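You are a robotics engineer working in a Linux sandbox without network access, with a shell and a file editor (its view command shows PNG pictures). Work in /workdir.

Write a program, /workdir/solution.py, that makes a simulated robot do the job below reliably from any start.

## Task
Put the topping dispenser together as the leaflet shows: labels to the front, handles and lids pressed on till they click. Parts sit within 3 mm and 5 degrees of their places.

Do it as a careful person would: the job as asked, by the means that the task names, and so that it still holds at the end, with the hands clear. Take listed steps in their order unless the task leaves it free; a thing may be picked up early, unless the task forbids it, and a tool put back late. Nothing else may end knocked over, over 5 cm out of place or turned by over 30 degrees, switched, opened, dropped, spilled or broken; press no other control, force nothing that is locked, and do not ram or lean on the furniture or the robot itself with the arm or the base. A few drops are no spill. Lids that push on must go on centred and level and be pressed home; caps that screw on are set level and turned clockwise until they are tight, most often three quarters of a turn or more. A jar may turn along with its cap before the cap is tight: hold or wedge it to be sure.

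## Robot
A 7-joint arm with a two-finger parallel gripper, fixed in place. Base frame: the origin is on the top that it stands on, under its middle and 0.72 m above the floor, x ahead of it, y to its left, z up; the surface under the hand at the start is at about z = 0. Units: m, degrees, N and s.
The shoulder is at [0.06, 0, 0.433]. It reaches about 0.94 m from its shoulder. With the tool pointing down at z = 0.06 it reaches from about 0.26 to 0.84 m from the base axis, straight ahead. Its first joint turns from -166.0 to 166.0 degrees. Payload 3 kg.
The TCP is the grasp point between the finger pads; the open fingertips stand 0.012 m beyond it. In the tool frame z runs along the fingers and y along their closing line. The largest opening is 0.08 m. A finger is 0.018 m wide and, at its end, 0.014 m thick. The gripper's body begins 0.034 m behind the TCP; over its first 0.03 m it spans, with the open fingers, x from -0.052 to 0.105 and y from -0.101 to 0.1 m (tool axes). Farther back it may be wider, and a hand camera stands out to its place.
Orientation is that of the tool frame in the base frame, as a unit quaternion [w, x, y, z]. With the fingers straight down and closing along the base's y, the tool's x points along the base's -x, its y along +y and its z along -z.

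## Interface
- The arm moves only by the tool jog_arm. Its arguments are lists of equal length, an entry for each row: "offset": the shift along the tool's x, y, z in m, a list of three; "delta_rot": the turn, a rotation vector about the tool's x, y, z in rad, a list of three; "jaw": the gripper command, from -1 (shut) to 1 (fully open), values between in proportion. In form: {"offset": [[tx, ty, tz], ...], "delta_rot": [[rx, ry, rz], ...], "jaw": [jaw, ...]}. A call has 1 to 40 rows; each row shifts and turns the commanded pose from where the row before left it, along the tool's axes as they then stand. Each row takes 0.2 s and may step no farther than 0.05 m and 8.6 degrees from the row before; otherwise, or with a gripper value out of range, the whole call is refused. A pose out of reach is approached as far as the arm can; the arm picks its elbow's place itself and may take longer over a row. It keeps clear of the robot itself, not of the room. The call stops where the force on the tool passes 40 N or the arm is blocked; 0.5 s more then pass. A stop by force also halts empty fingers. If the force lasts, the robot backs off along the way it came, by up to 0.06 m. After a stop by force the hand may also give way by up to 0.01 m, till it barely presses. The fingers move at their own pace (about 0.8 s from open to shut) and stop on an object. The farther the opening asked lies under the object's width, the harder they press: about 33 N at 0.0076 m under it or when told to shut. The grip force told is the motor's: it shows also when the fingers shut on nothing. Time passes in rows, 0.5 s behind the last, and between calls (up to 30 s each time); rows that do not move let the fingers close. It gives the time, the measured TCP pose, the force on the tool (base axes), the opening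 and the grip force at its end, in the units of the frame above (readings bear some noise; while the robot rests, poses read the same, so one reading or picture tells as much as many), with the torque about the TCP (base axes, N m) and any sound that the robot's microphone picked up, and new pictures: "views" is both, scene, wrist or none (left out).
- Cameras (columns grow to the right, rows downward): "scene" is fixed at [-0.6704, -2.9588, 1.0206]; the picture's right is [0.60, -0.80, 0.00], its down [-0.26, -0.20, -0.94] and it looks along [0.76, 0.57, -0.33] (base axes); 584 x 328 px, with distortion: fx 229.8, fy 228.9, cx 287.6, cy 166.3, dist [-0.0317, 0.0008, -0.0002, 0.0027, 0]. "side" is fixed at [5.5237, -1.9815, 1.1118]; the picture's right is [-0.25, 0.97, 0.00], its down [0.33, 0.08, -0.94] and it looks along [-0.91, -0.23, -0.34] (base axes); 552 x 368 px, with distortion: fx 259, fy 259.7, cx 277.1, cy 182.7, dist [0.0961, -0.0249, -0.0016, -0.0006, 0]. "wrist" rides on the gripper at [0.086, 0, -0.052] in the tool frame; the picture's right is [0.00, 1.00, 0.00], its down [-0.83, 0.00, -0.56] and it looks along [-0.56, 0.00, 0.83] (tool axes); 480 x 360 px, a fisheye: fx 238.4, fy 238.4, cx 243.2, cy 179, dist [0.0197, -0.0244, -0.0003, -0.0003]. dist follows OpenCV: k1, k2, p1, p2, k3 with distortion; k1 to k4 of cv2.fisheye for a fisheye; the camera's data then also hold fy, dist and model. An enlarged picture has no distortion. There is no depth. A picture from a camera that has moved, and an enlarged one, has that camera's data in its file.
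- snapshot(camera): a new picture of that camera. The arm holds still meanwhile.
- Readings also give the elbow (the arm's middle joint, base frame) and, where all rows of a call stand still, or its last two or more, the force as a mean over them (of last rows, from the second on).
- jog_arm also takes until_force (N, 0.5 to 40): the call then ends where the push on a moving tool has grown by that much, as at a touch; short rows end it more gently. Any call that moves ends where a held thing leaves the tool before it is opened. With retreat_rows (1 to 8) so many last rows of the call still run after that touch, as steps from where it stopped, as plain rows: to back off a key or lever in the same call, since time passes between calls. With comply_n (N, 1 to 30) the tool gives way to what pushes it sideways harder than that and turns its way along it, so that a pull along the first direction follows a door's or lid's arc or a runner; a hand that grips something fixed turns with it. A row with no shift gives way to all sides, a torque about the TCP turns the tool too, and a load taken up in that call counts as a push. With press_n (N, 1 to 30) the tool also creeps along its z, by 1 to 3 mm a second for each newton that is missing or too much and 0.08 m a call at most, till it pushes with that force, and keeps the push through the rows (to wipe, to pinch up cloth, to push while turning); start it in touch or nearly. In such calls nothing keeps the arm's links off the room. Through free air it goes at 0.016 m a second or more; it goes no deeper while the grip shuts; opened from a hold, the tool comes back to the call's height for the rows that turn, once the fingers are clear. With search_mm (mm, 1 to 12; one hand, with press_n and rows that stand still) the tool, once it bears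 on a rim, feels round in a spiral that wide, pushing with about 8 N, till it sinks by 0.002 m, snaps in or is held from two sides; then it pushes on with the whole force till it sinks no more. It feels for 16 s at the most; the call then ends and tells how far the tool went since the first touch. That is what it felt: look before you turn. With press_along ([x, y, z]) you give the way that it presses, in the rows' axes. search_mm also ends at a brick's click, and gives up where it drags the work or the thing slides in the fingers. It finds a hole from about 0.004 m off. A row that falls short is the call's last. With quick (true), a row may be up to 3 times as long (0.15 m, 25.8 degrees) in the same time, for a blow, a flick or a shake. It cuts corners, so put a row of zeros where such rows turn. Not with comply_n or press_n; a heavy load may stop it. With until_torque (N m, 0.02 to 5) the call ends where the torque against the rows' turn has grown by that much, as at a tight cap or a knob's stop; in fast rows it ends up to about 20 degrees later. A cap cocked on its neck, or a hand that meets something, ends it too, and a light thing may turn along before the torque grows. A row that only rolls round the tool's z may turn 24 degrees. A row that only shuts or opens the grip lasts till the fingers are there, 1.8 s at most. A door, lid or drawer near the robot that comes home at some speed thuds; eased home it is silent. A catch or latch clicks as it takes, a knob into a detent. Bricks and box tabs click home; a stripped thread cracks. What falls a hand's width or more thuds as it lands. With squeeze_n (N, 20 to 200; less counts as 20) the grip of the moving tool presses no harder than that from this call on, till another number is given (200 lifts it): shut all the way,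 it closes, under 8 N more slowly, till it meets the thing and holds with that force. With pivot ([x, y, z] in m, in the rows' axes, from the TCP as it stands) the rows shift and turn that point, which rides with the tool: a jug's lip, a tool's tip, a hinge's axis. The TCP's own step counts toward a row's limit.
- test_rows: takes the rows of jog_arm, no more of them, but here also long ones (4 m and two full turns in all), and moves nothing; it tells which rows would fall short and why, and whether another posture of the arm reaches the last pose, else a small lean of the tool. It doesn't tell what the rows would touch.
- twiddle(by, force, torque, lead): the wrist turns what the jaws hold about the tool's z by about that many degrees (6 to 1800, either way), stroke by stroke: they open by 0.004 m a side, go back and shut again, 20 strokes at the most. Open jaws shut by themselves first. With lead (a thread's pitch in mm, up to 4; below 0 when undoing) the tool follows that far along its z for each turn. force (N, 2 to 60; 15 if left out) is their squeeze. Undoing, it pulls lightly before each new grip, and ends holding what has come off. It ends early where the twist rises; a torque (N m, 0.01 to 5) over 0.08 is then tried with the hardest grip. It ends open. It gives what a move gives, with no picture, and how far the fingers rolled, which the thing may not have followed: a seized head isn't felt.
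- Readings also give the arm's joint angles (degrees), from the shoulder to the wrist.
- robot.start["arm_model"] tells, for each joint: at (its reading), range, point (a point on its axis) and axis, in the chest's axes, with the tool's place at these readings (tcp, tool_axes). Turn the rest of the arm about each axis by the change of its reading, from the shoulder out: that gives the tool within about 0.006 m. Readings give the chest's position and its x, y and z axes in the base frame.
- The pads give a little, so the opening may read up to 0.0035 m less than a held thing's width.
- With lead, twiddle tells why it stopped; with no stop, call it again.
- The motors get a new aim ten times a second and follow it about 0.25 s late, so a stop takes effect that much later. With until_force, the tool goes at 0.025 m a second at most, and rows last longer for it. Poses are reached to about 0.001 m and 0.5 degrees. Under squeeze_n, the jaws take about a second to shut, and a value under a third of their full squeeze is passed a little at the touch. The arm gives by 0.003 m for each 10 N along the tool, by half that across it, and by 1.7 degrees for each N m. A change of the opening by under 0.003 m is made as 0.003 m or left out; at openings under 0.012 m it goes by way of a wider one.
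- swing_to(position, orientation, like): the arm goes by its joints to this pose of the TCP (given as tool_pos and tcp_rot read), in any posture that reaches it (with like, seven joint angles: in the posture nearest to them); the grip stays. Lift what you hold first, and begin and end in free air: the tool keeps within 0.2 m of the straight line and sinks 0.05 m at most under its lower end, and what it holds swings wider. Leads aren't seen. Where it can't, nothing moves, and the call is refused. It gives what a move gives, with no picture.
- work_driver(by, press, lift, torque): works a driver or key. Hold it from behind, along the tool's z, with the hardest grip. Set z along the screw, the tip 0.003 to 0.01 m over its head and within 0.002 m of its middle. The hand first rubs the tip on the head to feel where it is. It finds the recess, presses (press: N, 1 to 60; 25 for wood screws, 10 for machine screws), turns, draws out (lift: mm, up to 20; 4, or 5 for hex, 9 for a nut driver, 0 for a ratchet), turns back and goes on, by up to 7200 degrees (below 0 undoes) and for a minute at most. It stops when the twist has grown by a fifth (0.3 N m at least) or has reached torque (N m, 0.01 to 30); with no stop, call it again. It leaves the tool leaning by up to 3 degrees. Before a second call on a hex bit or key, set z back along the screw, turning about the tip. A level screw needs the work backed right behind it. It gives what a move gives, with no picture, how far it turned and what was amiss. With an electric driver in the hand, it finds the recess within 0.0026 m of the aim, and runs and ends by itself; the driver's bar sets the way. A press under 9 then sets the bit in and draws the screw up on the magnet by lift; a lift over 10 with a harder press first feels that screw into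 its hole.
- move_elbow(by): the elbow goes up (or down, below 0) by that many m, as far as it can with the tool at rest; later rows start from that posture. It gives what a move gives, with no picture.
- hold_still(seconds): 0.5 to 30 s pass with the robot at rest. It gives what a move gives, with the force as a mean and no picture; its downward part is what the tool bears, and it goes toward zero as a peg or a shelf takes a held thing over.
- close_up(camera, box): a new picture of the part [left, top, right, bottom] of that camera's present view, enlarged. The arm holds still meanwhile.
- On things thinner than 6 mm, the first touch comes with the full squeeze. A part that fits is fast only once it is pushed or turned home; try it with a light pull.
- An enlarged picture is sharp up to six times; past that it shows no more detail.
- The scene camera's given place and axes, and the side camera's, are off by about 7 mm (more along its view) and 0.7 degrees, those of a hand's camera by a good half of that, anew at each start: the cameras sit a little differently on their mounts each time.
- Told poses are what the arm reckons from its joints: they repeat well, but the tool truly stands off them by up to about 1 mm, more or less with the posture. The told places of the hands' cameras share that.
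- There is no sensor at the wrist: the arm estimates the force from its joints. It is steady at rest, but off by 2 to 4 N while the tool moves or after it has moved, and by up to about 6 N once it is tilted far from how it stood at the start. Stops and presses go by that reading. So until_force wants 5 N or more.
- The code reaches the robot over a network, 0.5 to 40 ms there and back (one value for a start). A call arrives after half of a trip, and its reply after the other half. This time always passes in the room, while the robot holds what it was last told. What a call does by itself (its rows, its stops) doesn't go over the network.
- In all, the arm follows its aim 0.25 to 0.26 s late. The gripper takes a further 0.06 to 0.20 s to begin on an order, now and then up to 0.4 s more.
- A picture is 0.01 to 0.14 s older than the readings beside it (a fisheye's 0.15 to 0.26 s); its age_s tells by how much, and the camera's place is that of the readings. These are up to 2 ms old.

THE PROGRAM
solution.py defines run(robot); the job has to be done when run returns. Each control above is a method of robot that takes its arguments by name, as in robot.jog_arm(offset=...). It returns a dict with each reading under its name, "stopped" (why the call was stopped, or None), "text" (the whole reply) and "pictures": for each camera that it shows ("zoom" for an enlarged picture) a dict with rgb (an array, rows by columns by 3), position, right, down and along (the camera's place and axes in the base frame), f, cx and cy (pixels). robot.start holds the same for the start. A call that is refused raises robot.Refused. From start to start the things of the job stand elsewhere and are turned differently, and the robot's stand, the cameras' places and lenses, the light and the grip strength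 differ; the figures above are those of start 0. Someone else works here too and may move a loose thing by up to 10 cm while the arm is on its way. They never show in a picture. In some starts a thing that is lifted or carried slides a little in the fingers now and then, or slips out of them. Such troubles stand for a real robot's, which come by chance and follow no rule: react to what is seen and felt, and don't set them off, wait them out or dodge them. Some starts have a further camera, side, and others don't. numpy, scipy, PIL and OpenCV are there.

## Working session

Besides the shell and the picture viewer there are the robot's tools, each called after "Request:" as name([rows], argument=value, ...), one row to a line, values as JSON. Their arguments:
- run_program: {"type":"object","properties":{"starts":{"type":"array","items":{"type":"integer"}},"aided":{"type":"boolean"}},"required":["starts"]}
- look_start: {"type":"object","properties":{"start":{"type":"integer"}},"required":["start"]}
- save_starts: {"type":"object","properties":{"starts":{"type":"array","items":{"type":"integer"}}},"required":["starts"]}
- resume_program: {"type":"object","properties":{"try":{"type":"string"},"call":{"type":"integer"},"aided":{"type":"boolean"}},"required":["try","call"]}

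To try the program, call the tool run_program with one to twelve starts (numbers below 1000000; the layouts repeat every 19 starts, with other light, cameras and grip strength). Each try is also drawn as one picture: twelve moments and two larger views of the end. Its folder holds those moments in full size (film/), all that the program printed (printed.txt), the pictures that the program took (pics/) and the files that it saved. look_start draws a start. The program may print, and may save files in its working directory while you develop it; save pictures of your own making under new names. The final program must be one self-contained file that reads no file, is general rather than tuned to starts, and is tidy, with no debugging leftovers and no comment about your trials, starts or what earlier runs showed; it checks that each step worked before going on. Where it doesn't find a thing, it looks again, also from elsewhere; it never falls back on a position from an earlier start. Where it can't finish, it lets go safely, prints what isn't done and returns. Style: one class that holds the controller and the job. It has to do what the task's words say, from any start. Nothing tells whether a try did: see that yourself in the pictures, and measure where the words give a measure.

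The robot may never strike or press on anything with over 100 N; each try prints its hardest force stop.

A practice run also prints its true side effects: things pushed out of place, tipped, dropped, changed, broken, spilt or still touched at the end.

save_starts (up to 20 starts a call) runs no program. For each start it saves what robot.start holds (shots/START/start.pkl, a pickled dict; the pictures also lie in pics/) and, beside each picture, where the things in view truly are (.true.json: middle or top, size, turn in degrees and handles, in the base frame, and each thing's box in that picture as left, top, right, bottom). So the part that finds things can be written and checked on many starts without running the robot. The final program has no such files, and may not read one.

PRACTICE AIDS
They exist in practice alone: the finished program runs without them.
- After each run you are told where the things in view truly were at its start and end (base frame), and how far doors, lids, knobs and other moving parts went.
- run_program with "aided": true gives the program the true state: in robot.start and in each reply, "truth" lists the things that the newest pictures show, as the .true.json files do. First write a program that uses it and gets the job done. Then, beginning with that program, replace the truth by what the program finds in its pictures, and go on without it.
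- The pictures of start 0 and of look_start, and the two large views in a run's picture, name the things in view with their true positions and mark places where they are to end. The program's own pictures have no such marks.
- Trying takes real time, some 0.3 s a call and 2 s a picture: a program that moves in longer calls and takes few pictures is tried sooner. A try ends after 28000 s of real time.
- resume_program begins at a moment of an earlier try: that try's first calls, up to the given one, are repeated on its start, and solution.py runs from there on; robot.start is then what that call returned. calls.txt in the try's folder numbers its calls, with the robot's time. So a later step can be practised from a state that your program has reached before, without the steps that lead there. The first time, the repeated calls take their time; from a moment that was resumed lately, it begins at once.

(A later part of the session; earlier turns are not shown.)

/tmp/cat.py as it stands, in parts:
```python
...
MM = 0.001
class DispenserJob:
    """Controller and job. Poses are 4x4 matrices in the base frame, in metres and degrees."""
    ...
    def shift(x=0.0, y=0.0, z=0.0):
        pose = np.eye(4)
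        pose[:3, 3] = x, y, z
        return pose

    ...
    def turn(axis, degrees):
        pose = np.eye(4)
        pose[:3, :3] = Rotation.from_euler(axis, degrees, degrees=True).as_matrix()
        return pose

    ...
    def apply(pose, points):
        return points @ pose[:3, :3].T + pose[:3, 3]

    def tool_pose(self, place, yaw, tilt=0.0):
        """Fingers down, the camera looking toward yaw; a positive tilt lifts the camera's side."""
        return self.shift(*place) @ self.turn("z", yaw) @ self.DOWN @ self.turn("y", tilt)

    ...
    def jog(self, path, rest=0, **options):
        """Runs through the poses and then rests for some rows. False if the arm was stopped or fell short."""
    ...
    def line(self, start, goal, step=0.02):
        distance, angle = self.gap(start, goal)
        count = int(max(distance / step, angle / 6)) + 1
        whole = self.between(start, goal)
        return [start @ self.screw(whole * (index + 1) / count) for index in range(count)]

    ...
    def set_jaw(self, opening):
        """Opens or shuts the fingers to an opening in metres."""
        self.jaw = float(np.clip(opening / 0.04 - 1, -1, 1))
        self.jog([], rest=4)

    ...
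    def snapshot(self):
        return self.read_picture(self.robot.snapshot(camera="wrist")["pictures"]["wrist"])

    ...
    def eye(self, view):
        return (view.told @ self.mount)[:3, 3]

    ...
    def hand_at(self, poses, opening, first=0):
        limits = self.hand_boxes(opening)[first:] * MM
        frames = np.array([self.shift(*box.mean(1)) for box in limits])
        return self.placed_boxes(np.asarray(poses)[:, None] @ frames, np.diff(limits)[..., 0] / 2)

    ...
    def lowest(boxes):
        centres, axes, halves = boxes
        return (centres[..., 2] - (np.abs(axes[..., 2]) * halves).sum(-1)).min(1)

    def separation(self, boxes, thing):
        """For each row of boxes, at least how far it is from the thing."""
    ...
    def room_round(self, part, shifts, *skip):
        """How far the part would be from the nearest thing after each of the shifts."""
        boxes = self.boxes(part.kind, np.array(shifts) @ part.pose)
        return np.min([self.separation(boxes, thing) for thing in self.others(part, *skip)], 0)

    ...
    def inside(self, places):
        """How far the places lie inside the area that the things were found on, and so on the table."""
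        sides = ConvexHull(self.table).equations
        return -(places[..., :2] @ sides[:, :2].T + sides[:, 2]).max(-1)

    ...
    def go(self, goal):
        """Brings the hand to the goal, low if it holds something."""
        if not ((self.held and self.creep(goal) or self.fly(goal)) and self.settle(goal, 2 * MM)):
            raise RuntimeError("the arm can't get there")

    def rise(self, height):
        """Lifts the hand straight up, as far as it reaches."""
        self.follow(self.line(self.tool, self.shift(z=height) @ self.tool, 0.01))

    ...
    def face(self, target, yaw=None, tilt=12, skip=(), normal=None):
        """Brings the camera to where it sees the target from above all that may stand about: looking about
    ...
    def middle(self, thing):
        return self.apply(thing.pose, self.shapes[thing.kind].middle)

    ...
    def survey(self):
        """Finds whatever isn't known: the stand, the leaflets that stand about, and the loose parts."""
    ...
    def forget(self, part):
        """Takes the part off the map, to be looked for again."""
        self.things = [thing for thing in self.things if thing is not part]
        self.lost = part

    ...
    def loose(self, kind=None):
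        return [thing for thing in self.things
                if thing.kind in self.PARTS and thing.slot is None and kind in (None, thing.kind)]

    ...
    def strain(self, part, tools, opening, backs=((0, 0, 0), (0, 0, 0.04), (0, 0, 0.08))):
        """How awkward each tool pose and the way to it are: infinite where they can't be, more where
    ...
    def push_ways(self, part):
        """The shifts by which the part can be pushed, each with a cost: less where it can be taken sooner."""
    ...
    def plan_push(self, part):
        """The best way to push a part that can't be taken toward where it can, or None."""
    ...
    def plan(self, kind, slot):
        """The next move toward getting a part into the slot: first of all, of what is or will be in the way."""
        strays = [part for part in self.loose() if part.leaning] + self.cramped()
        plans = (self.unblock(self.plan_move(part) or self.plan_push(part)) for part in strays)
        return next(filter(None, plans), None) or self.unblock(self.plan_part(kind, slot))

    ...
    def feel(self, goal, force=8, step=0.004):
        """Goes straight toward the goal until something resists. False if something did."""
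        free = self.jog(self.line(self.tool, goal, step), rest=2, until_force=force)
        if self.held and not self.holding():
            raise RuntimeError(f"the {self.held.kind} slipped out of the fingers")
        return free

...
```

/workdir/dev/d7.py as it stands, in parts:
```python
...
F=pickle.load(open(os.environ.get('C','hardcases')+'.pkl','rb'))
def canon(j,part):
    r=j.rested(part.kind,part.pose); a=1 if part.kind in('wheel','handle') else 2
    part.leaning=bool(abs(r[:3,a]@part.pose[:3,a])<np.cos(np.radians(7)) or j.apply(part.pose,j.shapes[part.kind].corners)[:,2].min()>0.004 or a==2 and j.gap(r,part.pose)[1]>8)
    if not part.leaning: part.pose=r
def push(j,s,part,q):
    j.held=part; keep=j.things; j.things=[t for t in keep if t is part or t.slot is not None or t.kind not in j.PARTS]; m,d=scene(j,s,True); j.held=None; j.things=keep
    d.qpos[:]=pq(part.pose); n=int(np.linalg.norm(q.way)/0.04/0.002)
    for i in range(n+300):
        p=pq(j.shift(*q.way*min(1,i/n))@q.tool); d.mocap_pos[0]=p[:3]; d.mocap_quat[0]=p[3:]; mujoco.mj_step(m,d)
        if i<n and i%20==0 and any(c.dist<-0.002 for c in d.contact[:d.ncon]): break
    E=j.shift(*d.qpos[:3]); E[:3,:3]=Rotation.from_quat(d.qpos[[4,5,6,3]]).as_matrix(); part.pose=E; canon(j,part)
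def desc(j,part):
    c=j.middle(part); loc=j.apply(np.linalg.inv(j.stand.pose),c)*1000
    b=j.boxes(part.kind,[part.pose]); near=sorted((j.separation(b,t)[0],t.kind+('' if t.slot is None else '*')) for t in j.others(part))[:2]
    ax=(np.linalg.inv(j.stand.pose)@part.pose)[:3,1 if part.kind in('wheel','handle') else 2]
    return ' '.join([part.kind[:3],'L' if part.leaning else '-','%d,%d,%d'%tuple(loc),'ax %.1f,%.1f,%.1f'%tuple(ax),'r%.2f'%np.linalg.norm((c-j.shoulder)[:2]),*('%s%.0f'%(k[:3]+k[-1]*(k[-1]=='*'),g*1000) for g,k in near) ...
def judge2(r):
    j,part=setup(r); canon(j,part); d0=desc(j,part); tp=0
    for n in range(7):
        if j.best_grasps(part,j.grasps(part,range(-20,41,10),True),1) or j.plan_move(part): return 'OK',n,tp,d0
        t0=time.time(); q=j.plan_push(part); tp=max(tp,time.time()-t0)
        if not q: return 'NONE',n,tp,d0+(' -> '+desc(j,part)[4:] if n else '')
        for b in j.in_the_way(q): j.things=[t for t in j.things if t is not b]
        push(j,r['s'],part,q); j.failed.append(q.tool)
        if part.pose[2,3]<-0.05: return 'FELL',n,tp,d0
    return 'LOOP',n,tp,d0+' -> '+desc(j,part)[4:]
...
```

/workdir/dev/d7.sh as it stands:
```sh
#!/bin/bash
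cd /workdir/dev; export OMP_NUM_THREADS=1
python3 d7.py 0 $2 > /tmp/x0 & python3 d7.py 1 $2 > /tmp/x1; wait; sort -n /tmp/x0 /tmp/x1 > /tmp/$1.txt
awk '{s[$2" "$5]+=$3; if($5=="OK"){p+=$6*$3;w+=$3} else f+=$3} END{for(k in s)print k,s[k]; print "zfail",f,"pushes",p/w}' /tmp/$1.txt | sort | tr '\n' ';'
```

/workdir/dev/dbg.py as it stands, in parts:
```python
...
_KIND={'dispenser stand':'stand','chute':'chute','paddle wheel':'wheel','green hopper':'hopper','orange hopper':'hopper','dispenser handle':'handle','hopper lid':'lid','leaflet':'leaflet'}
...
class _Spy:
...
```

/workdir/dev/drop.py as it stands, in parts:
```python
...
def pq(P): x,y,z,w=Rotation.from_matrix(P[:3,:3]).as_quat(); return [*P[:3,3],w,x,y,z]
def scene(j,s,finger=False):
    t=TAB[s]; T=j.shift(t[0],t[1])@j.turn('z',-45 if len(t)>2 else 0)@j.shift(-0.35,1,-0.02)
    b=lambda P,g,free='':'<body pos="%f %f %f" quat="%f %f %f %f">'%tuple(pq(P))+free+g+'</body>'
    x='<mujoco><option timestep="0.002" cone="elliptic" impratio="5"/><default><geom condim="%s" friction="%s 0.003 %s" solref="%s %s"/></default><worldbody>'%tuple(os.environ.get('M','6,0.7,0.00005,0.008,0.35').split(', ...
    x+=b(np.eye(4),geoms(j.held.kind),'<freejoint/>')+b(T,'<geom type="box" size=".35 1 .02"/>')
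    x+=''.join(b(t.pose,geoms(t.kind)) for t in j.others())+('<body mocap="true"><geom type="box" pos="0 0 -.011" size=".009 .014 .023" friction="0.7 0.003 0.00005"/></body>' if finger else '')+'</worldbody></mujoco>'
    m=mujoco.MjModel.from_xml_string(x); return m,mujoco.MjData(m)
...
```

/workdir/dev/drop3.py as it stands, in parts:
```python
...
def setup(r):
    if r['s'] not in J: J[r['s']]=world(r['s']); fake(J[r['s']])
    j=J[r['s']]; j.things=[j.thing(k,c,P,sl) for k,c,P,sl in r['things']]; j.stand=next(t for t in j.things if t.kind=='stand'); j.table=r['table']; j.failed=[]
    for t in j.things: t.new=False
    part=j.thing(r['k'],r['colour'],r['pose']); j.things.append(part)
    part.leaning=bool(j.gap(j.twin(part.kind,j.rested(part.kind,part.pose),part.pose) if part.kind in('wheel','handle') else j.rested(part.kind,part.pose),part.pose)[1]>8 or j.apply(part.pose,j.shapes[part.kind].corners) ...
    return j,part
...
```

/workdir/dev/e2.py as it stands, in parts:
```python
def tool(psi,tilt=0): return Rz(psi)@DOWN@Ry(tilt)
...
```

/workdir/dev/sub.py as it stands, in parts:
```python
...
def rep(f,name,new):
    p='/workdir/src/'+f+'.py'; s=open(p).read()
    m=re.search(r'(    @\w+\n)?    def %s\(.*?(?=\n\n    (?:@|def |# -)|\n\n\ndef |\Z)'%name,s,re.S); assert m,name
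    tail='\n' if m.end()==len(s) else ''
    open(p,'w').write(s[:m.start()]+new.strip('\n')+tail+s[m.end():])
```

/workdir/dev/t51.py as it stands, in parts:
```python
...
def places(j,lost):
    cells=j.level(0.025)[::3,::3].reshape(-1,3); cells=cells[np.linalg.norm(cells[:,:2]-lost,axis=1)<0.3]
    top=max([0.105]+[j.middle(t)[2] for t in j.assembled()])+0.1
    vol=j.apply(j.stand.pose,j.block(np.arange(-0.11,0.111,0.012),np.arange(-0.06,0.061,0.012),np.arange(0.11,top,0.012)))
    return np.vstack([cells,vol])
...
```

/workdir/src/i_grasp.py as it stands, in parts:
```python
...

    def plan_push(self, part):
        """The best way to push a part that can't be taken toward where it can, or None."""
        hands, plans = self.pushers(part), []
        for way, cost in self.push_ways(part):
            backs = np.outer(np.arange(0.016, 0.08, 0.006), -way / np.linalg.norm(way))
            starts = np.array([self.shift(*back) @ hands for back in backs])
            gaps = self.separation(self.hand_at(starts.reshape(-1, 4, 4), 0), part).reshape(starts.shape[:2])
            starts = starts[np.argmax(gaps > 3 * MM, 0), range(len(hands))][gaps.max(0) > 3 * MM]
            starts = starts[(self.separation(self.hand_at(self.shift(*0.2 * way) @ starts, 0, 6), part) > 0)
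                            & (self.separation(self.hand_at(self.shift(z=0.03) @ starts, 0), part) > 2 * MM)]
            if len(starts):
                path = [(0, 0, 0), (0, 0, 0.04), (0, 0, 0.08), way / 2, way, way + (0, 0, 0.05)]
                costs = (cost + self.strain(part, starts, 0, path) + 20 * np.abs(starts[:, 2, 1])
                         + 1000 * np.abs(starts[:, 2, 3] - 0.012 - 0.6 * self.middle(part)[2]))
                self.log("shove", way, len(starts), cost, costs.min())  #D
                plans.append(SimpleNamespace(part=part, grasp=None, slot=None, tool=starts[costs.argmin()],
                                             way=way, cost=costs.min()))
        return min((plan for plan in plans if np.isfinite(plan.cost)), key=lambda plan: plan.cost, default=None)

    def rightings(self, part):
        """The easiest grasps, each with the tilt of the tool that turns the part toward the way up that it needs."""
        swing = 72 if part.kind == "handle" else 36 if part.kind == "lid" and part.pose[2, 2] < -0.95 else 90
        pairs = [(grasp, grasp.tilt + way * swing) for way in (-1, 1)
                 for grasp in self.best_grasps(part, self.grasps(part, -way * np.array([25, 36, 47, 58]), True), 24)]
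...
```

```bash
cd /workdir/dev; export OMP_NUM_THREADS=1; cat > t83.py <<'E'
from d7 import *
import itertools
ids=[int(l.split()[0]) for l in open('/tmp/hc0.txt') if ' OK ' not in l and ' far ' not in l]
def tips(j):
    turns=itertools.product(range(0,360,20),range(-60,76,15),(0,-20,20,-40,40))
    hands=j.stand.pose@[j.tool_pose((0,0,0),yaw,tilt)@j.turn('x',roll) for yaw,tilt,roll in turns]
    hands[:,:3,3]=np.c_[-0.012*hands[:,:2,2],np.zeros(len(hands))]
    hands[:,2,3]=-j.lowest([b[:,:6] for b in j.hand_at(hands,0)])
    return hands
for i in ids[int(sys.argv[1])::2]:
    r=F[i]; j,part=setup(r); canon(j,part); d0=desc(j,part); out=[]
    c=j.apply(part.pose,j.shapes[part.kind].corners); top=c[:,2].max(); mid=j.middle(part)
    H=tips(j); n=0; best=0
    offs=[(0,0)]+[(a*np.cos(t),a*np.sin(t)) for a in ((0.01,) if part.kind=='handle' else (0.022,)) for t in np.arange(0,6.2,1.05)]
    for o in offs:
        T=j.shift(mid[0]+o[0],mid[1]+o[1],top-0.002)@H; T=T[j.lowest(j.hand_at(T,0,6))>0.004]
        s=j.strain(part,T,0); n+=np.isfinite(s).sum()
    print(i,r['o'],r['w'],r['s'],'touch',n,d0,flush=True)
E
time (python3 t83.py 0 > /tmp/o0 2>&1 & python3 t83.py 1 > /tmp/o1 2>&1; wait); cat /tmp/o0 /tmp/o1 | sort -n > /tmp/touch.txt; awk '{k=$2" "($6>0?($6>20?"many":"few"):"none"); s[k]+=$3} END{for(k in s)print k,s[k]}' /tmp/touch.txt | sort; awk '$6>0' /tmp/touch.txt | cut -d' ' -f1-4,6-9,12- | cut -c1-100
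```

```text
ok few 48
ok many 144
ok none 128
robot few 6
robot many 34
robot none 16
top many 20
top none 4
under few 4
under none 64
2 robot 2 0 29 whe L 169,12,22 r0.17 rob-4 hop-1
7 ok 8 0 4 lid L -59,-35,20 r0.37 sta-18 chu*43
8 ok 8 1 614 chu - 74,-117,28 r0.24 sta7 lea27
9 ok 8 1 84 chu L -73,-32,35 r0.36 sta-57 han64
12 robot 2 1 77 whe - 131,-124,17 r0.20 lea33 sta45
18 robot 2 1 28 lid L 78,-77,15 r0.22 sta-1 chu*42
20 ok 8 2 600 chu L -125,-44,33 r0.38 sta-25 lea41
24 ok 8 2 239 han L 105,-71,15 r0.28 sta-1 hop34
25 robot 2 2 18 han - 73,-222,9 r0.13 rob-3 hop68
26 robot 2 2 71 han - 148,-252,16 r0.11 rob9 hop40
27 ok 8 2 3 han L 46,-68,16 r0.29 sta-1 chu*50
31 ok 8 2 2 han - -77,-184,16 r0.25 lea-1 rob4
33 ok 8 2 19 han - -129,-115,16 r0.33 lea7 sta37
39 ok 8 3 170 chu - 56,176,28 r0.25 rob1 lea20
45 ok 8 3 190 han L 28,-54,24 r0.45 sta-4 chu*35
52 ok 8 4 245 chu - -36,-139,28 r0.39 lea-3 sta38
59 top 4 4 861 whe L 1,32,124 r0.44 chu*-2 sta-1
63 robot 2 4 105 han - 173,-176,16 r0.18 rob5 lea89
64 ok 8 4 44 han - 106,-163,16 r0.25 rob28 lea43
67 ok 8 4 12 han - -33,-89,16 r0.40 sta8 chu*52
73 robot 2 5 669 chu - -196,86,28 r0.20 rob27 sta52
79 robot 2 5 467 hop - -196,105,28 r0.19 rob2 sta54
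84 top 4 6 3352 han L -54,-3,156 r0.35 chu*-25 whe*-12
90 robot 2 6 1046 hop - 214,-34,28 r0.20 rob9 sta55
91 robot 2 6 949 hop - 208,-36,28 r0.20 rob6 sta50
92 robot 2 6 157 hop - 171,-70,28 r0.17 sta14 rob14
110 ok 8 7 319 lid L -107,36,23 r0.44 sta-26 chu*21
111 ok 8 8 115 chu L 77,-35,36 r0.58 sta-54 lid31
118 ok 8 8 14 lid L -89,-57,20 r0.48 sta-18 lea24
136 ok 8 9 65 hop L 66,-100,54 r0.27 lea-5 rob-1
137 ok 8 9 82 lid - -153,-61,14 r0.48 lea3 sta25
139 robot 2 10 66 whe - -130,112,17 r0.18 sta19 rob37
140 robot 2 10 44 whe - -116,101,17 r0.19 sta8 rob48
147 ok 8 11 1123 chu L -122,-20,33 r0.42 sta-28 chu41
156 ok 8 11 156 hop - -43,121,28 r0.31 sta5 chu*43
157 ok 8 11 54 lid L 44,-49,20 r0.50 sta-18 chu*43
164 top 4 12 2927 han L 45,-5,156 r0.37 chu*-24 whe*-11
167 robot 2 12 367 hop - 130,158,28 r0.19 lea29 rob44
168 robot 2 12 61 hop - 180,150,28 r0.16 lea1 rob43
169 ok 8 12 888 hop - 95,-91,28 r0.42 sta-9 lea37
171 under 2 12 1 lid L -88,-1,20 r0.46 sta-29 chu*43
182 robot 2 17 377 chu - -160,51,28 r0.21 sta16 rob44
187 robot 2 17 150 hop - -159,72,28 r0.20 rob21 sta27
191 ok 8 18 1582 chu - 122,-66,31 r0.30 sta-5 hop17
193 ok 8 18 81 han - -72,84,9 r0.39 sta2 chu*57
196 top 4 18 2643 han L -45,-2,156 r0.31 chu*-27 whe*-14
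197 top 4 18 2625 han L -56,9,157 r0.32 chu*-14 whe*-1
198 robot 2 18 8 han - -8,-209,16 r0.11 rob0 hop88
200 robot 2 18 40 han - 18,-234,16 r0.11 rob1 hop63
201 robot 2 18 20 hop L -37,-102,51 r0.21 sta-1 rob3
202 under 2 18 5 lid L 90,-20,23 r0.33 sta-43 chu*25
real	2m19.913s
user	3m53.682s
sys	0m16.982s
```

```bash
cd /workdir; cat dev/build.py; grep -n -A1 "    def " src/h_look.py | grep -v "^--" | cut -c1-150 | grep -E "def |\"\"\"" ; grep -n -A28 "def look_again" src/h_look.py
```

```text
import sys,glob,re
src=''.join(open(f).read() for f in sorted(glob.glob('/workdir/src/*.py')))
if len(sys.argv)>1:
    src+=''.join('\n\n'+open('/workdir/dev/'+a+'.py').read() for a in sys.argv[1:])
else:
    src=''.join(l for l in src.splitlines(True) if not l.rstrip().endswith('#D'))
open('/workdir/solution.py','w').write(src); compile(src,'solution.py','exec'); print(len(src.splitlines()),'lines')
4:    def overview(self):
5-        """Wide pictures of the whole table from high above, from other places each time."""
15:    def look_round(self, place, look, skip):
16-        """Pictures of a place from three sides, each taken by calling look; what is in skip may hide it."""
20:    def showing(self, views, point, screens=()):
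23:    def middle(self, thing):
26:    def outline(self, thing, margin):
27-        """Points round a thing, for an enlarged picture of it."""
31:    def search_large(self, kind, views, heights, turns, span, count):
32-        """Fits of the stand or a leaflet at the places that are most like it, the best first."""
42:    def survey(self):
43-        """Finds whatever isn't known: the stand, the leaflets that stand about, and the loose parts."""
57:    def find_lost(self):
58-        """Looks for the part that was lost: on what stands under the place where that was, and then round about."""
80:    def slot_under(self, part):
81-        """The free slot into which the part may have fallen, the right way round and with no need to click; or None."""
90:    def gone(self, part, views):
91-        """Whether the wide pictures show that the part no longer lies where it did."""
97:    def find_stand(self):
98-        """Looks for the stand from high above and makes sure of it from close by. Returns the wide pictures."""
111:    def move_dispenser(self, member, pose):
112-        """Moves the model of the stand and all that is fitted to it, so that the member has the pose."""
118:    def find_leaflets(self, views, least):
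119-        """Takes the best fit of a leaflet, and all others that are good enough, as obstacles."""
127:    def calibrate(self, wide):
128-        """Fits the stand, and the camera's place on the hand, to pictures from all sides. False if it isn't there."""
150:    def read_strips(self, views):
151-        """Reads from the coloured strips on the stand which hopper goes on which side."""
162:    def lying(self, kind, upright):
163-        """The ways in which a part may lie on the table."""
169:    def match_part(self, kind, place, rests, views, screens, span, fine):
170-        """The best fit of a part that lies in one of the rests near the place."""
187:    def overlaps(self, part, depth=12 * MM):
188-        """Whether the part would lie inside something else."""
193:    def missing(self, kind):
194-        """The colours of those parts of the kind that aren't known."""
201:    def find_parts(self, views, upright):
202-        """Looks in the wide pictures for the parts that aren't known, and makes sure of each from close by.
225:    def find_tumbled(self, views):
226-        """Looks in the wide pictures for parts that have come to lie any way up, on the table or on the dispenser."""
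243:    def match_tumbled(self, part, views):
244-        """The best fit of a part that lies any way up near its pose, and the share of its edges that agree."""
261:    def study_tumbled(self, part, slot=None):
262-        """Measures a part that may lie any way up, from close by and from three sides. False if it isn't there.
280:    def tinted(self, part, views):
283:    def mistaken(self, part, views):
284-        """Whether a part that seems to lean on something is too bright, would hang
295:    def forget(self, part):
296-        """Takes the part off the map, to be looked for again."""
300:    def study(self, part, upright):
301-        """Measures a loose part from close by, and from a second side if in doubt. False if it isn't there."""
324:    def read_sides(self, part, view):
325-        """Looks for the label's print on those sides of a hopper that the view shows."""
343:    def find_label(self, hopper):
344-        """Looks at the hopper's sides in turn. False if too many of them can't be seen where it stands."""
353:    def refit(self, thing, pose, views, span, spread, turns=(0,), axes=None, ways=(0, 1), shakes=6):
354-        """Fits a thing that should be close to the pose; turns are about the axis that is across the ways."""
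362:    def measure_grip(self, view):
363-        """Measures how the held part sits in the fingers. False if the picture doesn't tell."""
395:    def untipped(self, pose, agree, view, pivot):
396-        """A picture hardly tells how the held lid tips: it is taken to hang
406:    def telling(self, thing, view):
407-        """Whether the view shows enough of the thing's edges, running both ways, to tell where it is."""
413:    def measure_mate(self, mate, view, turning):
414-        """Measures where the dispenser stands by one of its parts, or by the stand if that is hidden;
432:    def match_home(self, part, views):
433-        """The share of a fitted part's edges that the views show in their places."""
440:    def sits(self, part, least):
441-        """Whether the part is seen in its place, from where the hand is or else from a better view."""
449:    def look_again(self, part):
450-        """Measures a loose part from where the hand is, and returns the view."""
449:    def look_again(self, part):
450-        """Measures a loose part from where the hand is, and returns the view."""
451-        shape, view = self.shapes[part.kind], self.close_up(self.outline(part, 0.015))
452-        turning = part.kind != "handle" or not self.turns_left(part)
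453-        spread = (5, 5, 2, 3, 3, 8) if part.leaning else (5, 5, 0.5, 0, 0, 8 * turning)
454-        pose, agree = self.refit(part, part.pose, [view], 0.012, spread, range(-12, 13, 4) if turning else (0,))
455-        self.log("look", part.kind, agree, self.delta(part.pose, pose), self.truth(part, pose)); self.show("take", view, [(part.kind, pose)])  #D
456-        if agree < 0.4:
457-            self.forget(part)
458-            raise RuntimeError("it isn't where it lay")
459-        part.pose = pose if part.leaning else self.lay(part.kind, pose, self.apply(pose, shape.middle)[:2])
460-        if part.kind == "chute":
461-            turned = pose @ self.turn("z", 90)
462-            better = self.fit(shape, turned, [view], spread, self.screens(part), (2, 1.5))[1]
463-            self.log("slots", agree, better)  #D
464-            if better > agree + 0.05:
465-                part.pose = turned
466-                raise RuntimeError("the chute's slots are on its other sides")
467-        return view
```

```bash
cd /workdir; cat > dev/x_drag.py <<'E'
def run(robot):
    j=DispenserJob(_Spy(robot))
    def tr(kind,near):
        j.face(near); j.snapshot()
        t=min((t for t in _TR[0] if _KIND.get(t['name'])==kind),key=lambda t:np.linalg.norm(t['centre']-near)); return np.array(t['centre']),t['tilt'],t['yaw']
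    def drag(part,spot,top,way,tilt,depth,name):
        c0=tr(part.kind,j.middle(part))
        yaw=np.degrees(np.arctan2(spot[1],spot[0]-0.06))
        T=j.tool_pose((0,0,0),yaw,tilt); T[:3,3]=np.r_[-0.012*T[:2,2],0]; T[2,3]=-j.lowest([b[:,:6] for b in j.hand_at([T],0)])[0]
        T=j.shift(spot[0],spot[1],top)@T
        j.set_jaw(0); j.go(j.shift(z=0.06)@T); f0=j.force
        j.feel(j.shift(z=0.01)@T); free=j.feel(j.shift(z=-0.008)@T,6,0.002); z1=j.tool[2,3]-T[2,3]; f1=j.force-f0
        S=j.shift(z=-depth)@j.tool if not free else j.tool
        j.jog([S],rest=3); f2=j.force-f0
        ok=j.jog(j.line(S,j.shift(*way)@S,0.005),rest=2); f3=j.force-f0
        j.rise(0.06); c1=tr(part.kind,c0[0]+way)
        print(name,'free',free,'z %.1f'%(z1*1000),f1.round(1),f2.round(1),f3.round(1),ok,'way',(way*1000).round(),'moved',((c1[0]-c0[0])*1000).round(),c0[1:],c1[1:],flush=True)
        j.forget(part); j.survey()
    j.survey()
    def pick(kind):
        return max(j.loose(kind),key=lambda p:j.room_round(p,[np.eye(4)])[0])
    def freeway(p):
        ws=[j.turn('z',a)[:3,0]*0.04 for a in range(0,360,30)]
        return max(ws,key=lambda w:min(j.room_round(p,[j.shift(*w)])[0],0.05+j.inside(j.middle(p)+w)))
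    for name,kind,off,top,tilt,depth in [('handle','handle',0,0.02,0,0.001),('handle tilt','handle',0,0.02,30,0.001),('lid knob','lid',0,0.026,0,0.001),('wheel','wheel',0,0.036,0,0.001),('chute in','chute',0,0.084,0,0.001),('hopper rim','hopper',0.026,0.095,25,0.001),('hopper again','hopper',0,None,0,0.001)]:
        try:
            p=min(j.loose(kind),key=j.ready) if top is None else pick(kind); w=freeway(p)
            if top is None: top=j.apply(p.pose,j.shapes[kind].corners)[:,2].max()
            drag(p,j.middle(p)[:2]-off*w[:2]/0.04,top,w,tilt,depth,name)
        except Exception as e: print(name,'ERR',repr(e))
E
python3 dev/build.py dbg x_drag
```

```text
2357 lines
```

Request:
run_program(starts=[17], aided=true)

```text
start 17: the program ran to its end; ended at 448 s after 253 calls; force stops 0; side effects: none; picture: runs/050_start17/film.png
truly, at the start (base frame, m): dispenser stand middle [0.312, 0.263, 0.053], turned 83.0 degrees; chute middle [0.35, 0.079, 0.042], turned 120.0 degrees; paddle wheel middle [0.452, 0.05, 0.018], turned 167.0 degrees; green hopper middle [0.373, 0.462, 0.048], turned -159.0 degrees; chute middle [0.486, 0.665, 0.042], turned -109.0 degrees; paddle wheel middle [0.448, 0.442, 0.018], turned -176.0 degrees; orange hopper middle [0.301, -0.024, 0.048], turned 88.0 degrees; dispenser handle middle [0.457, 0.189, 0.01], turned 83.0 degrees; hopper lid middle [0.529, -0.05, 0.013], turned -141.0 degrees; dispenser handle middle [0.509, 0.382, 0.01], turned 133.0 degrees; hopper lid middle [0.456, 0.564, 0.013], turned 102.0 degrees
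truly, at the end (base frame, m): dispenser stand middle [0.312, 0.263, 0.053], turned 83.0 degrees; chute middle [0.35, 0.079, 0.042], turned 120.0 degrees; paddle wheel middle [0.472, 0.085, 0.018], turned 169.0 degrees; green hopper middle [0.346, 0.463, 0.048], turned -145.0 degrees; chute middle [0.486, 0.665, 0.042], turned -109.0 degrees; paddle wheel middle [0.448, 0.442, 0.018], turned -176.0 degrees; orange hopper middle [0.262, -0.024, 0.048], turned 88.0 degrees; dispenser handle middle [0.476, 0.257, 0.01], turned 83.0 degrees; hopper lid middle [0.49, -0.049, 0.013], turned -141.0 degrees; dispenser handle middle [0.509, 0.382, 0.01], turned 133.0 degrees; hopper lid middle [0.456, 0.564, 0.013], turned 102.0 degrees; leaflet middle [0.074, 0.525, 0.133], turned 93.0 degrees; apple juice pack middle [0.295, 0.745, 0.016], turned 174.0 degrees
truly, parts that move: breakfast box left inner wall turns from 90 (shut) to 0 (open) degrees: 0 at the start, 0 to 0 on the way, 0 at the end; breakfast box left wall top turns from 90 (shut) to 0 (open) degrees: 0 at the start, 0 to 0 on the way, 0 at the end; breakfast box left outer wall turns from 90 (shut) to 0 (open) degrees: -0 at the start, -0 to -0 on the way, -0 at the end; breakfast box left front ear turns from 90 (shut) to 0 (open) degrees: -0 at the start, -0 to -0 on the way, -0 at the end; breakfast box left back ear turns from 90 (shut) to 0 (open) degrees: 0 at the start, 0 to 0 on the way, 0 at the end
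handle free False z 0.4 [-1.4  1.  -1.5] [-2.   0.8  1. ] [-1.3 -0.4  4.2] True way [20. 35.  0.] moved [18. 31.  0.] (0, 83.0) (0, 83.0)
handle tilt free False z 0.1 [ 1.6 -1.6 -0.4] [ 2.3 -2.2  2.1] [ 2.2 -2.2  5.8] True way [ 0. 40.  0.] moved [ 1. 37.  0.] (0, 83.0) (0, 83.0)
lid knob free False z -0.4 [ 2.1 -0.2  0. ] [1.2 1.  2.5] [5.1 1.3 4.6] True way [-40.   0.   0.] moved [-39.   1.   0.] (0, -141.0) (0, -141.0)
wheel free False z 0.4 [ 0.3 -2.6 -1.7] [-1.5 -3.2  1.4] [-2.  -4.3  4.9] True way [20. 35.  0.] moved [20. 35.  0.] (90, 167.0) (90, 169.0)
chute in free True z -7.6 [-0.8 -1.8 -0.8] [-0.4 -1.6 -1. ] [-0.2 -0.2 -0.2] False way [20. 35.  0.] moved [0. 0. 0.] (0, -109.0) (0, -109.0)
hopper rim free False z -3.2 [ 0.6 -3.1  0.9] [ 1.1 -2.1  4.6] [ 2.5 -0.4  6.4] True way [-40.   0.   0.] moved [-39.   0.   0.] (0, 88.0) (0, 88.0)
hopper again free True z -8.1 [ 1.5 -0.4  0.1] [ 1.5 -0.4  0.1] [ 1.5  0.  -0.1] True way [-40.   0.   0.] moved [-27.   1.   0.] (0, -159.0) (0, -145.0)
```

```bash
cd /workdir/dev; cat sub.py; cat > /tmp/ed.py <<'E'
import sys; sys.path.insert(0,'/workdir/dev')
from sub import *
rep('i_grasp','pushers','''    def pushers(self, places):
        """Poses of the shut hand, turned and leaning all ways, with the lowest point of its tips at the places."""
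        turns = itertools.product(range(0, 360, 30), range(-45, 61, 15), (0, -25, 25))
        hands = self.stand.pose @ [self.tool_pose((0, 0, 0), yaw, tilt) @ self.turn("x", roll)
                                   for yaw, tilt, roll in turns]
        tips = -(5 * hands[:, 2, :3]).clip(-1, 1) * (9.5 * MM, 15 * MM, 12 * MM)
        hands[:, :3, 3] = -np.einsum("nij,nj->ni", hands[:, :3, :3], tips)
        return np.vstack([self.shift(*place) @ hands for place in places])

    def touching(self, part, hands, toward):
        """Those of the hands that can come down and meet the part with their fingers
        when they go that way; each is brought to just before it does."""
        hands = self.shift(*-0.09 * toward) @ hands
        for _ in range(8):
            gaps = self.separation(self.hand_at(hands, 0), part)
            hands[:, :3, 3] += np.outer(gaps - 3 * MM, toward)
        return hands[(gaps < 4 * MM) & (self.lowest(self.hand_at(hands, 0)) > 2 * MM)
                     & (self.separation(self.hand_at(self.shift(*0.012 * toward) @ hands, 0, 6), part) > 0)
                     & (self.separation(self.hand_at(self.shift(z=0.03) @ hands, 0), part) > 2 * MM)]
''')
rep('i_grasp','plan_push','''    def plan_push(self, part):
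        """The best way to push or drag a part that can't be taken toward where it can, or None."""
        corners, middle, plans = self.apply(part.pose, self.shapes[part.kind].corners), self.middle(part), []
        heights = np.maximum(corners[:, 2].min() + 3 * MM, corners[:, 2].max() * np.array([0, 0.3, 0.7]))
        pushers = self.pushers([(*middle[:2], height) for height in heights])
        ways = [self.turn("z", heading)[:3, 0] for heading in range(0, 360, 60)]
        spots = [middle] + [middle + 0.4 * ((corners - middle) @ way).max() * way for way in ways]
        draggers = self.shift(z=-5 * MM) @ self.touching(part, self.pushers(spots), self.DOWN[:3, 2])
        draggers = draggers[np.argsort(self.strain(part, draggers, 0))[:400]]
        for (way, cost), dragging in itertools.product(self.push_ways(part), (False, True)):
            ahead = way / np.linalg.norm(way)
            starts = draggers if dragging else self.touching(part, pushers, ahead)
            if len(starts):
                offsets = starts[:, :3, 3] + 0.012 * starts[:, :3, 2] - middle
                awry = (np.linalg.norm(offsets[:, :2] + 0.005 * ahead[:2], axis=1) if dragging
                        else np.abs(offsets[:, 2] + 0.4 * middle[2]))
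                path = [(0, 0, 0), (0, 0, 0.04), (0, 0, 0.08), way / 2, way, way + (0, 0, 0.05)]
                costs = cost + self.strain(part, starts, 0, path) + 20 * np.abs(starts[:, 2, 1]) + 1000 * awry
                self.log("shove", dragging, way, len(starts), cost, costs.min())  #D
                plans.append(SimpleNamespace(part=part, grasp=None, slot=None, tool=starts[costs.argmin()],
                                             way=way, dragging=dragging, cost=costs.min()))
        return min((plan for plan in plans if np.isfinite(plan.cost)), key=lambda plan: plan.cost, default=None)
''')
E
cp -r ../src ../bak/src_ctx13; python3 /tmp/ed.py
cat > /tmp/ed2.py <<'E'
s=open('/workdir/dev/d7.py').read()
a=s.index('def push('); b=s.index('def desc(')
s=s[:a]+'''def push(j,s,part,q):
    j.held=part; keep=j.things; j.things=[t for t in keep if t is part or t.slot is not None or t.kind not in j.PARTS]; m,d=scene(j,s,q.tool); j.held=None; j.things=keep
    d.qpos[:7]=pq(part.pose); n=int(np.linalg.norm(q.way)/0.04/0.002); T=q.tool
    def at(P):
        p=pq(P); d.mocap_pos[0]=p[:3]; d.mocap_quat[0]=p[3:]; mujoco.mj_step(m,d)
    if getattr(q,'dragging',False):
        for z in np.arange(0.02,-0.008,-0.00005):
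            T=j.shift(z=z)@q.tool; at(T)
            if d.qpos[7]>0.0014: break
    for i in range(n+100):
        at(j.shift(*q.way*min(1,i/n))@T)
        if i<n and i%20==0 and any(c.dist<-0.003 for c in d.contact[:d.ncon]): break
    T=j.shift(*q.way*min(1,i/n))@T
    for i in range(400): at(j.shift(z=0.0001*i)@T)
    E=j.shift(*d.qpos[:3]); E[:3,:3]=Rotation.from_quat(d.qpos[[4,5,6,3]]).as_matrix(); old=j.middle(part); part.pose=E; canon(j,part)
    return 'PD'[getattr(q,'dragging',0)]+'%d/%d'%(1000*(j.middle(part)-old)@q.way/np.linalg.norm(q.way),1000*np.linalg.norm(q.way))
'''+s[b:]
s=s.replace("push(j,r['s'],part,q); j.failed","d0+=' '+push(j,r['s'],part,q); j.failed")
open('/workdir/dev/d7.py','w').write(s)
s=open('/workdir/dev/drop.py').read()
s=s.replace("def scene(j,s,finger=False):","def scene(j,s,finger=None):")
s=s.replace('''('<body mocap="true"><geom type="box" pos="0 0 -.011" size=".009 .014 .023" friction="0.7 0.003 0.00005"/></body>' if finger else '')''','''('<body mocap="true"><body gravcomp="1"><joint type="slide" axis="%f %f %f" stiffness="3300" damping="60" armature="0.3"/><geom type="box" pos="0 0 -.011" size=".009 .014 .023" friction="1.1 0.003 0.00005"/></body></body>'%tuple(finger[2,:3]) if finger is not None else '')''')
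open('/workdir/dev/drop.py','w').write(s)
E
python3 /tmp/ed2.py; export OMP_NUM_THREADS=1 M=4,0.4,0.00005,0.005,1; cat > t84.py <<'E'
from d7 import *
for i in map(int,sys.argv[1:]): r=F[i]; print(i,r['o'],r['w'],r['s'],'%s %d %.0fs %s'%judge2(r),flush=True)
E
python3 t84.py 8 20 24 39 52 & python3 t84.py 73 79 90 110 169; wait
```

```text
def sub(f,a,b,n=1):
    f='/workdir/src/'+f+('' if f.endswith('.py') else '.py')
    s=open(f).read(); assert a in s,(f,a); open(f,'w').write(s.replace(a,b,n))

import re
def rep(f,name,new):
    p='/workdir/src/'+f+'.py'; s=open(p).read()
    m=re.search(r'(    @\w+\n)?    def %s\(.*?(?=\n\n    (?:@|def |# -)|\n\n\ndef |\Z)'%name,s,re.S); assert m,name
    tail='\n' if m.end()==len(s) else ''
    open(p,'w').write(s[:m.start()]+new.strip('\n')+tail+s[m.end():])
8 ok 8 1 LOOP 6 7s chu - 74,-117,28 ax 0.5,-0.9,-0.0 r0.24 sta7 lea27 D0/60 D0/60 D0/60 D0/60 D10/60 D0/60 D0/60 -> - 65,-125,28 ax 0.3,-0.9,0.0 r0.25 sta16 lea24
73 robot 2 5 LOOP 6 10s chu - -196,86,28 ax -1.0,0.3,-0.0 r0.20 rob27 sta52 D0/80 D0/80 D0/80 D0/80 D10/80 D0/80 D0/80 -> - -213,95,28 ax -0.9,0.4,0.0 r0.19 rob19 hop58
20 ok 8 2 LOOP 6 6s chu L -125,-44,33 ax -0.7,-0.7,-0.0 r0.38 sta-25 lea41 D0/60 D0/60 D0/60 D0/60 D0/60 D0/60 D0/60 -> L -125,-44,33 ax -0.7,-0.7,0.0 r0.38 sta-24 lea41
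79 robot 2 5 LOOP 6 9s hop - -196,105,28 ax -0.9,0.4,-0.0 r0.19 rob2 sta54 D0/80 D0/80 D0/80 D0/80 D0/80 D0/80 D0/80 -> - -196,105,28 ax -0.9,0.4,0.0 r0.19 rob2 sta53
24 ok 8 2 LOOP 6 11s han L 105,-71,15 ax -0.0,0.4,-0.9 r0.28 sta-1 hop34 D-2/60 D0/60 D-4/60 D0/59 D0/60 D0/59 D-2/59 -> L 93,-73,14 ax -0.0,0.3,-0.9 r0.28 sta-1 chu*53
39 ok 8 3 LOOP 6 7s chu - 56,176,28 ax 0.3,0.9,-0.0 r0.25 rob1 lea20 D0/80 D0/80 D0/80 D0/80 D0/80 D0/80 D0/80 -> - 56,176,28 ax 0.3,0.9,0.0 r0.25 rob1 lea19
90 robot 2 6 LOOP 6 12s hop - 214,-34,28 ax 0.7,-0.7,-0.0 r0.20 rob9 sta55 D0/60 D0/60 D0/60 D0/60 D0/60 D0/60 D0/60 -> - 214,-34,28 ax 0.7,-0.7,0.0 r0.20 rob9 sta55
52 ok 8 4 LOOP 6 4s chu - -36,-139,28 ax -0.9,-0.4,0.0 r0.39 lea-3 sta38 D0/80 D0/80 D0/80 D0/80 D0/80 D0/80 D0/80 -> - -36,-139,28 ax -0.9,-0.4,0.0 r0.39 lea-3 sta38
110 ok 8 7 LOOP 6 9s lid L -107,36,23 ax 0.5,0.6,-0.7 r0.44 sta-26 chu*21 D0/80 D0/80 D0/80 D3/80 D0/80 D0/80 D-1/80 -> L -102,28,23 ax 0.6,0.4,-0.7 r0.44 sta-31 chu*20
169 ok 8 12 LOOP 6 7s hop - 95,-91,28 ax 0.8,0.5,0.0 r0.42 sta-9 lea37 D0/60 D0/60 D6/60 D0/60 D0/60 D0/60 D0/60 -> - 99,-105,28 ax 0.9,0.4,0.0 r0.43 sta9 lea42
```

```bash
cd /workdir/dev; cat > /tmp/ed2.py <<'E'
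s=open('/workdir/dev/drop.py').read()
a=s.index("('<body mocap"); b=s.index("if finger is not None")
s=s[:a]+'''(b(finger,''.join('<joint type="slide" axis="%f %f %f" stiffness="3300" damping="60" armature="0.3"/>'%tuple(r) for r in finger[:3,:3])+'<geom type="box" mass="0.001" pos="0 0 -.011" size=".009 .014 .023" friction="1.1 0.003 0.00005"/>') '''+s[b:]
open('/workdir/dev/drop.py','w').write(s)
s=open('/workdir/dev/d7.py').read()
s=s.replace("p=pq(P); d.mocap_pos[0]=p[:3]; d.mocap_quat[0]=p[3:]; mujoco.mj_step(m,d)","m.qpos_spring[7:]=P[:3,3]-q.tool[:3,3]; mujoco.mj_step(m,d); return np.linalg.norm(m.qpos_spring[7:]-d.qpos[7:])*3300")
s=s.replace("""        for z in np.arange(0.02,-0.008,-0.00005):
            T=j.shift(z=z)@q.tool; at(T)
            if d.qpos[7]>0.0014: break""","""        d.qpos[9]=0.02
        for z in np.arange(0.02,-0.008,-0.00002):
            T=j.shift(z=z)@q.tool
            if at(T)>5: break""")
s=s.replace("""        at(j.shift(*q.way*min(1,i/n))@T)
        if i<n and i%20==0 and any(c.dist<-0.003 for c in d.contact[:d.ncon]): break""","""        if at(j.shift(*q.way*min(1,i/n))@T)>14: break""")
open('/workdir/dev/d7.py','w').write(s)
E
python3 /tmp/ed2.py; export OMP_NUM_THREADS=1 M=4,0.4,0.00005,0.005,1; python3 t84.py 8 20 24 39 52 & python3 t84.py 73 79 90 110 169; wait
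```

```text
8 ok 8 1 OK 1 6s chu - 74,-117,28 ax 0.5,-0.9,-0.0 r0.24 sta7 lea27 D56/60
73 robot 2 5 OK 1 10s chu - -196,86,28 ax -1.0,0.3,-0.0 r0.20 rob27 sta52 D70/80
20 ok 8 2 OK 1 6s chu L -125,-44,33 ax -0.7,-0.7,-0.0 r0.38 sta-25 lea41 D6/60
79 robot 2 5 OK 2 13s hop - -196,105,28 ax -0.9,0.4,-0.0 r0.19 rob2 sta54 D76/80 D58/59
90 robot 2 6 OK 1 11s hop - 214,-34,28 ax 0.7,-0.7,-0.0 r0.20 rob9 sta55 D58/60
24 ok 8 2 OK 3 11s han L 105,-71,15 ax -0.0,0.4,-0.9 r0.28 sta-1 hop34 D0/60 D1/60 D1/59
39 ok 8 3 OK 2 11s chu - 56,176,28 ax 0.3,0.9,-0.0 r0.25 rob1 lea20 D71/80 D55/60
52 ok 8 4 OK 1 4s chu - -36,-139,28 ax -0.9,-0.4,0.0 r0.39 lea-3 sta38 D71/80
110 ok 8 7 OK 4 11s lid L -107,36,23 ax 0.5,0.6,-0.7 r0.44 sta-26 chu*21 D13/80 D7/60 D18/60 D0/60
169 ok 8 12 OK 2 6s hop - 95,-91,28 ax 0.8,0.5,0.0 r0.42 sta-9 lea37 D0/60 D63/60
```

```bash
cd /workdir/dev; export OMP_NUM_THREADS=1 M=4,0.4,0.00005,0.005,1; (./d7.sh hc1 > /tmp/hc1.sum 2>&1; echo; cat /tmp/hc1.sum;  grep -v " OK " /tmp/hc1.txt | grep -v -E "under|far" | cut -d' ' -f1,3,4,5,8- | sort -k4,5 -k2,2nr | cut -c1-170)
```

```text
Still running in the background as job /tmp/bash_jobs.1000/d82da71778cb (pid 11968).
```

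```bash
wc -l /tmp/x0 /tmp/x1; tail -3 /tmp/x0
```

```text
   96 /tmp/x0
  101 /tmp/x1
  197 total
186 robot 2 17 OK 1 14s hop - -212,30,28 ax -1.0,-0.1,-0.0 r0.20 hop4 sta57 D-2/60
188 ok 8 17 OK 1 10s hop - 137,-9,28 ax 0.0,1.0,-0.0 r0.49 sta4 chu*38 D58/60
190 ok 8 18 OK 1 11s chu L 44,-110,29 ax -0.5,0.8,0.2 r0.22 hop-5 sta-1 D41/60
```

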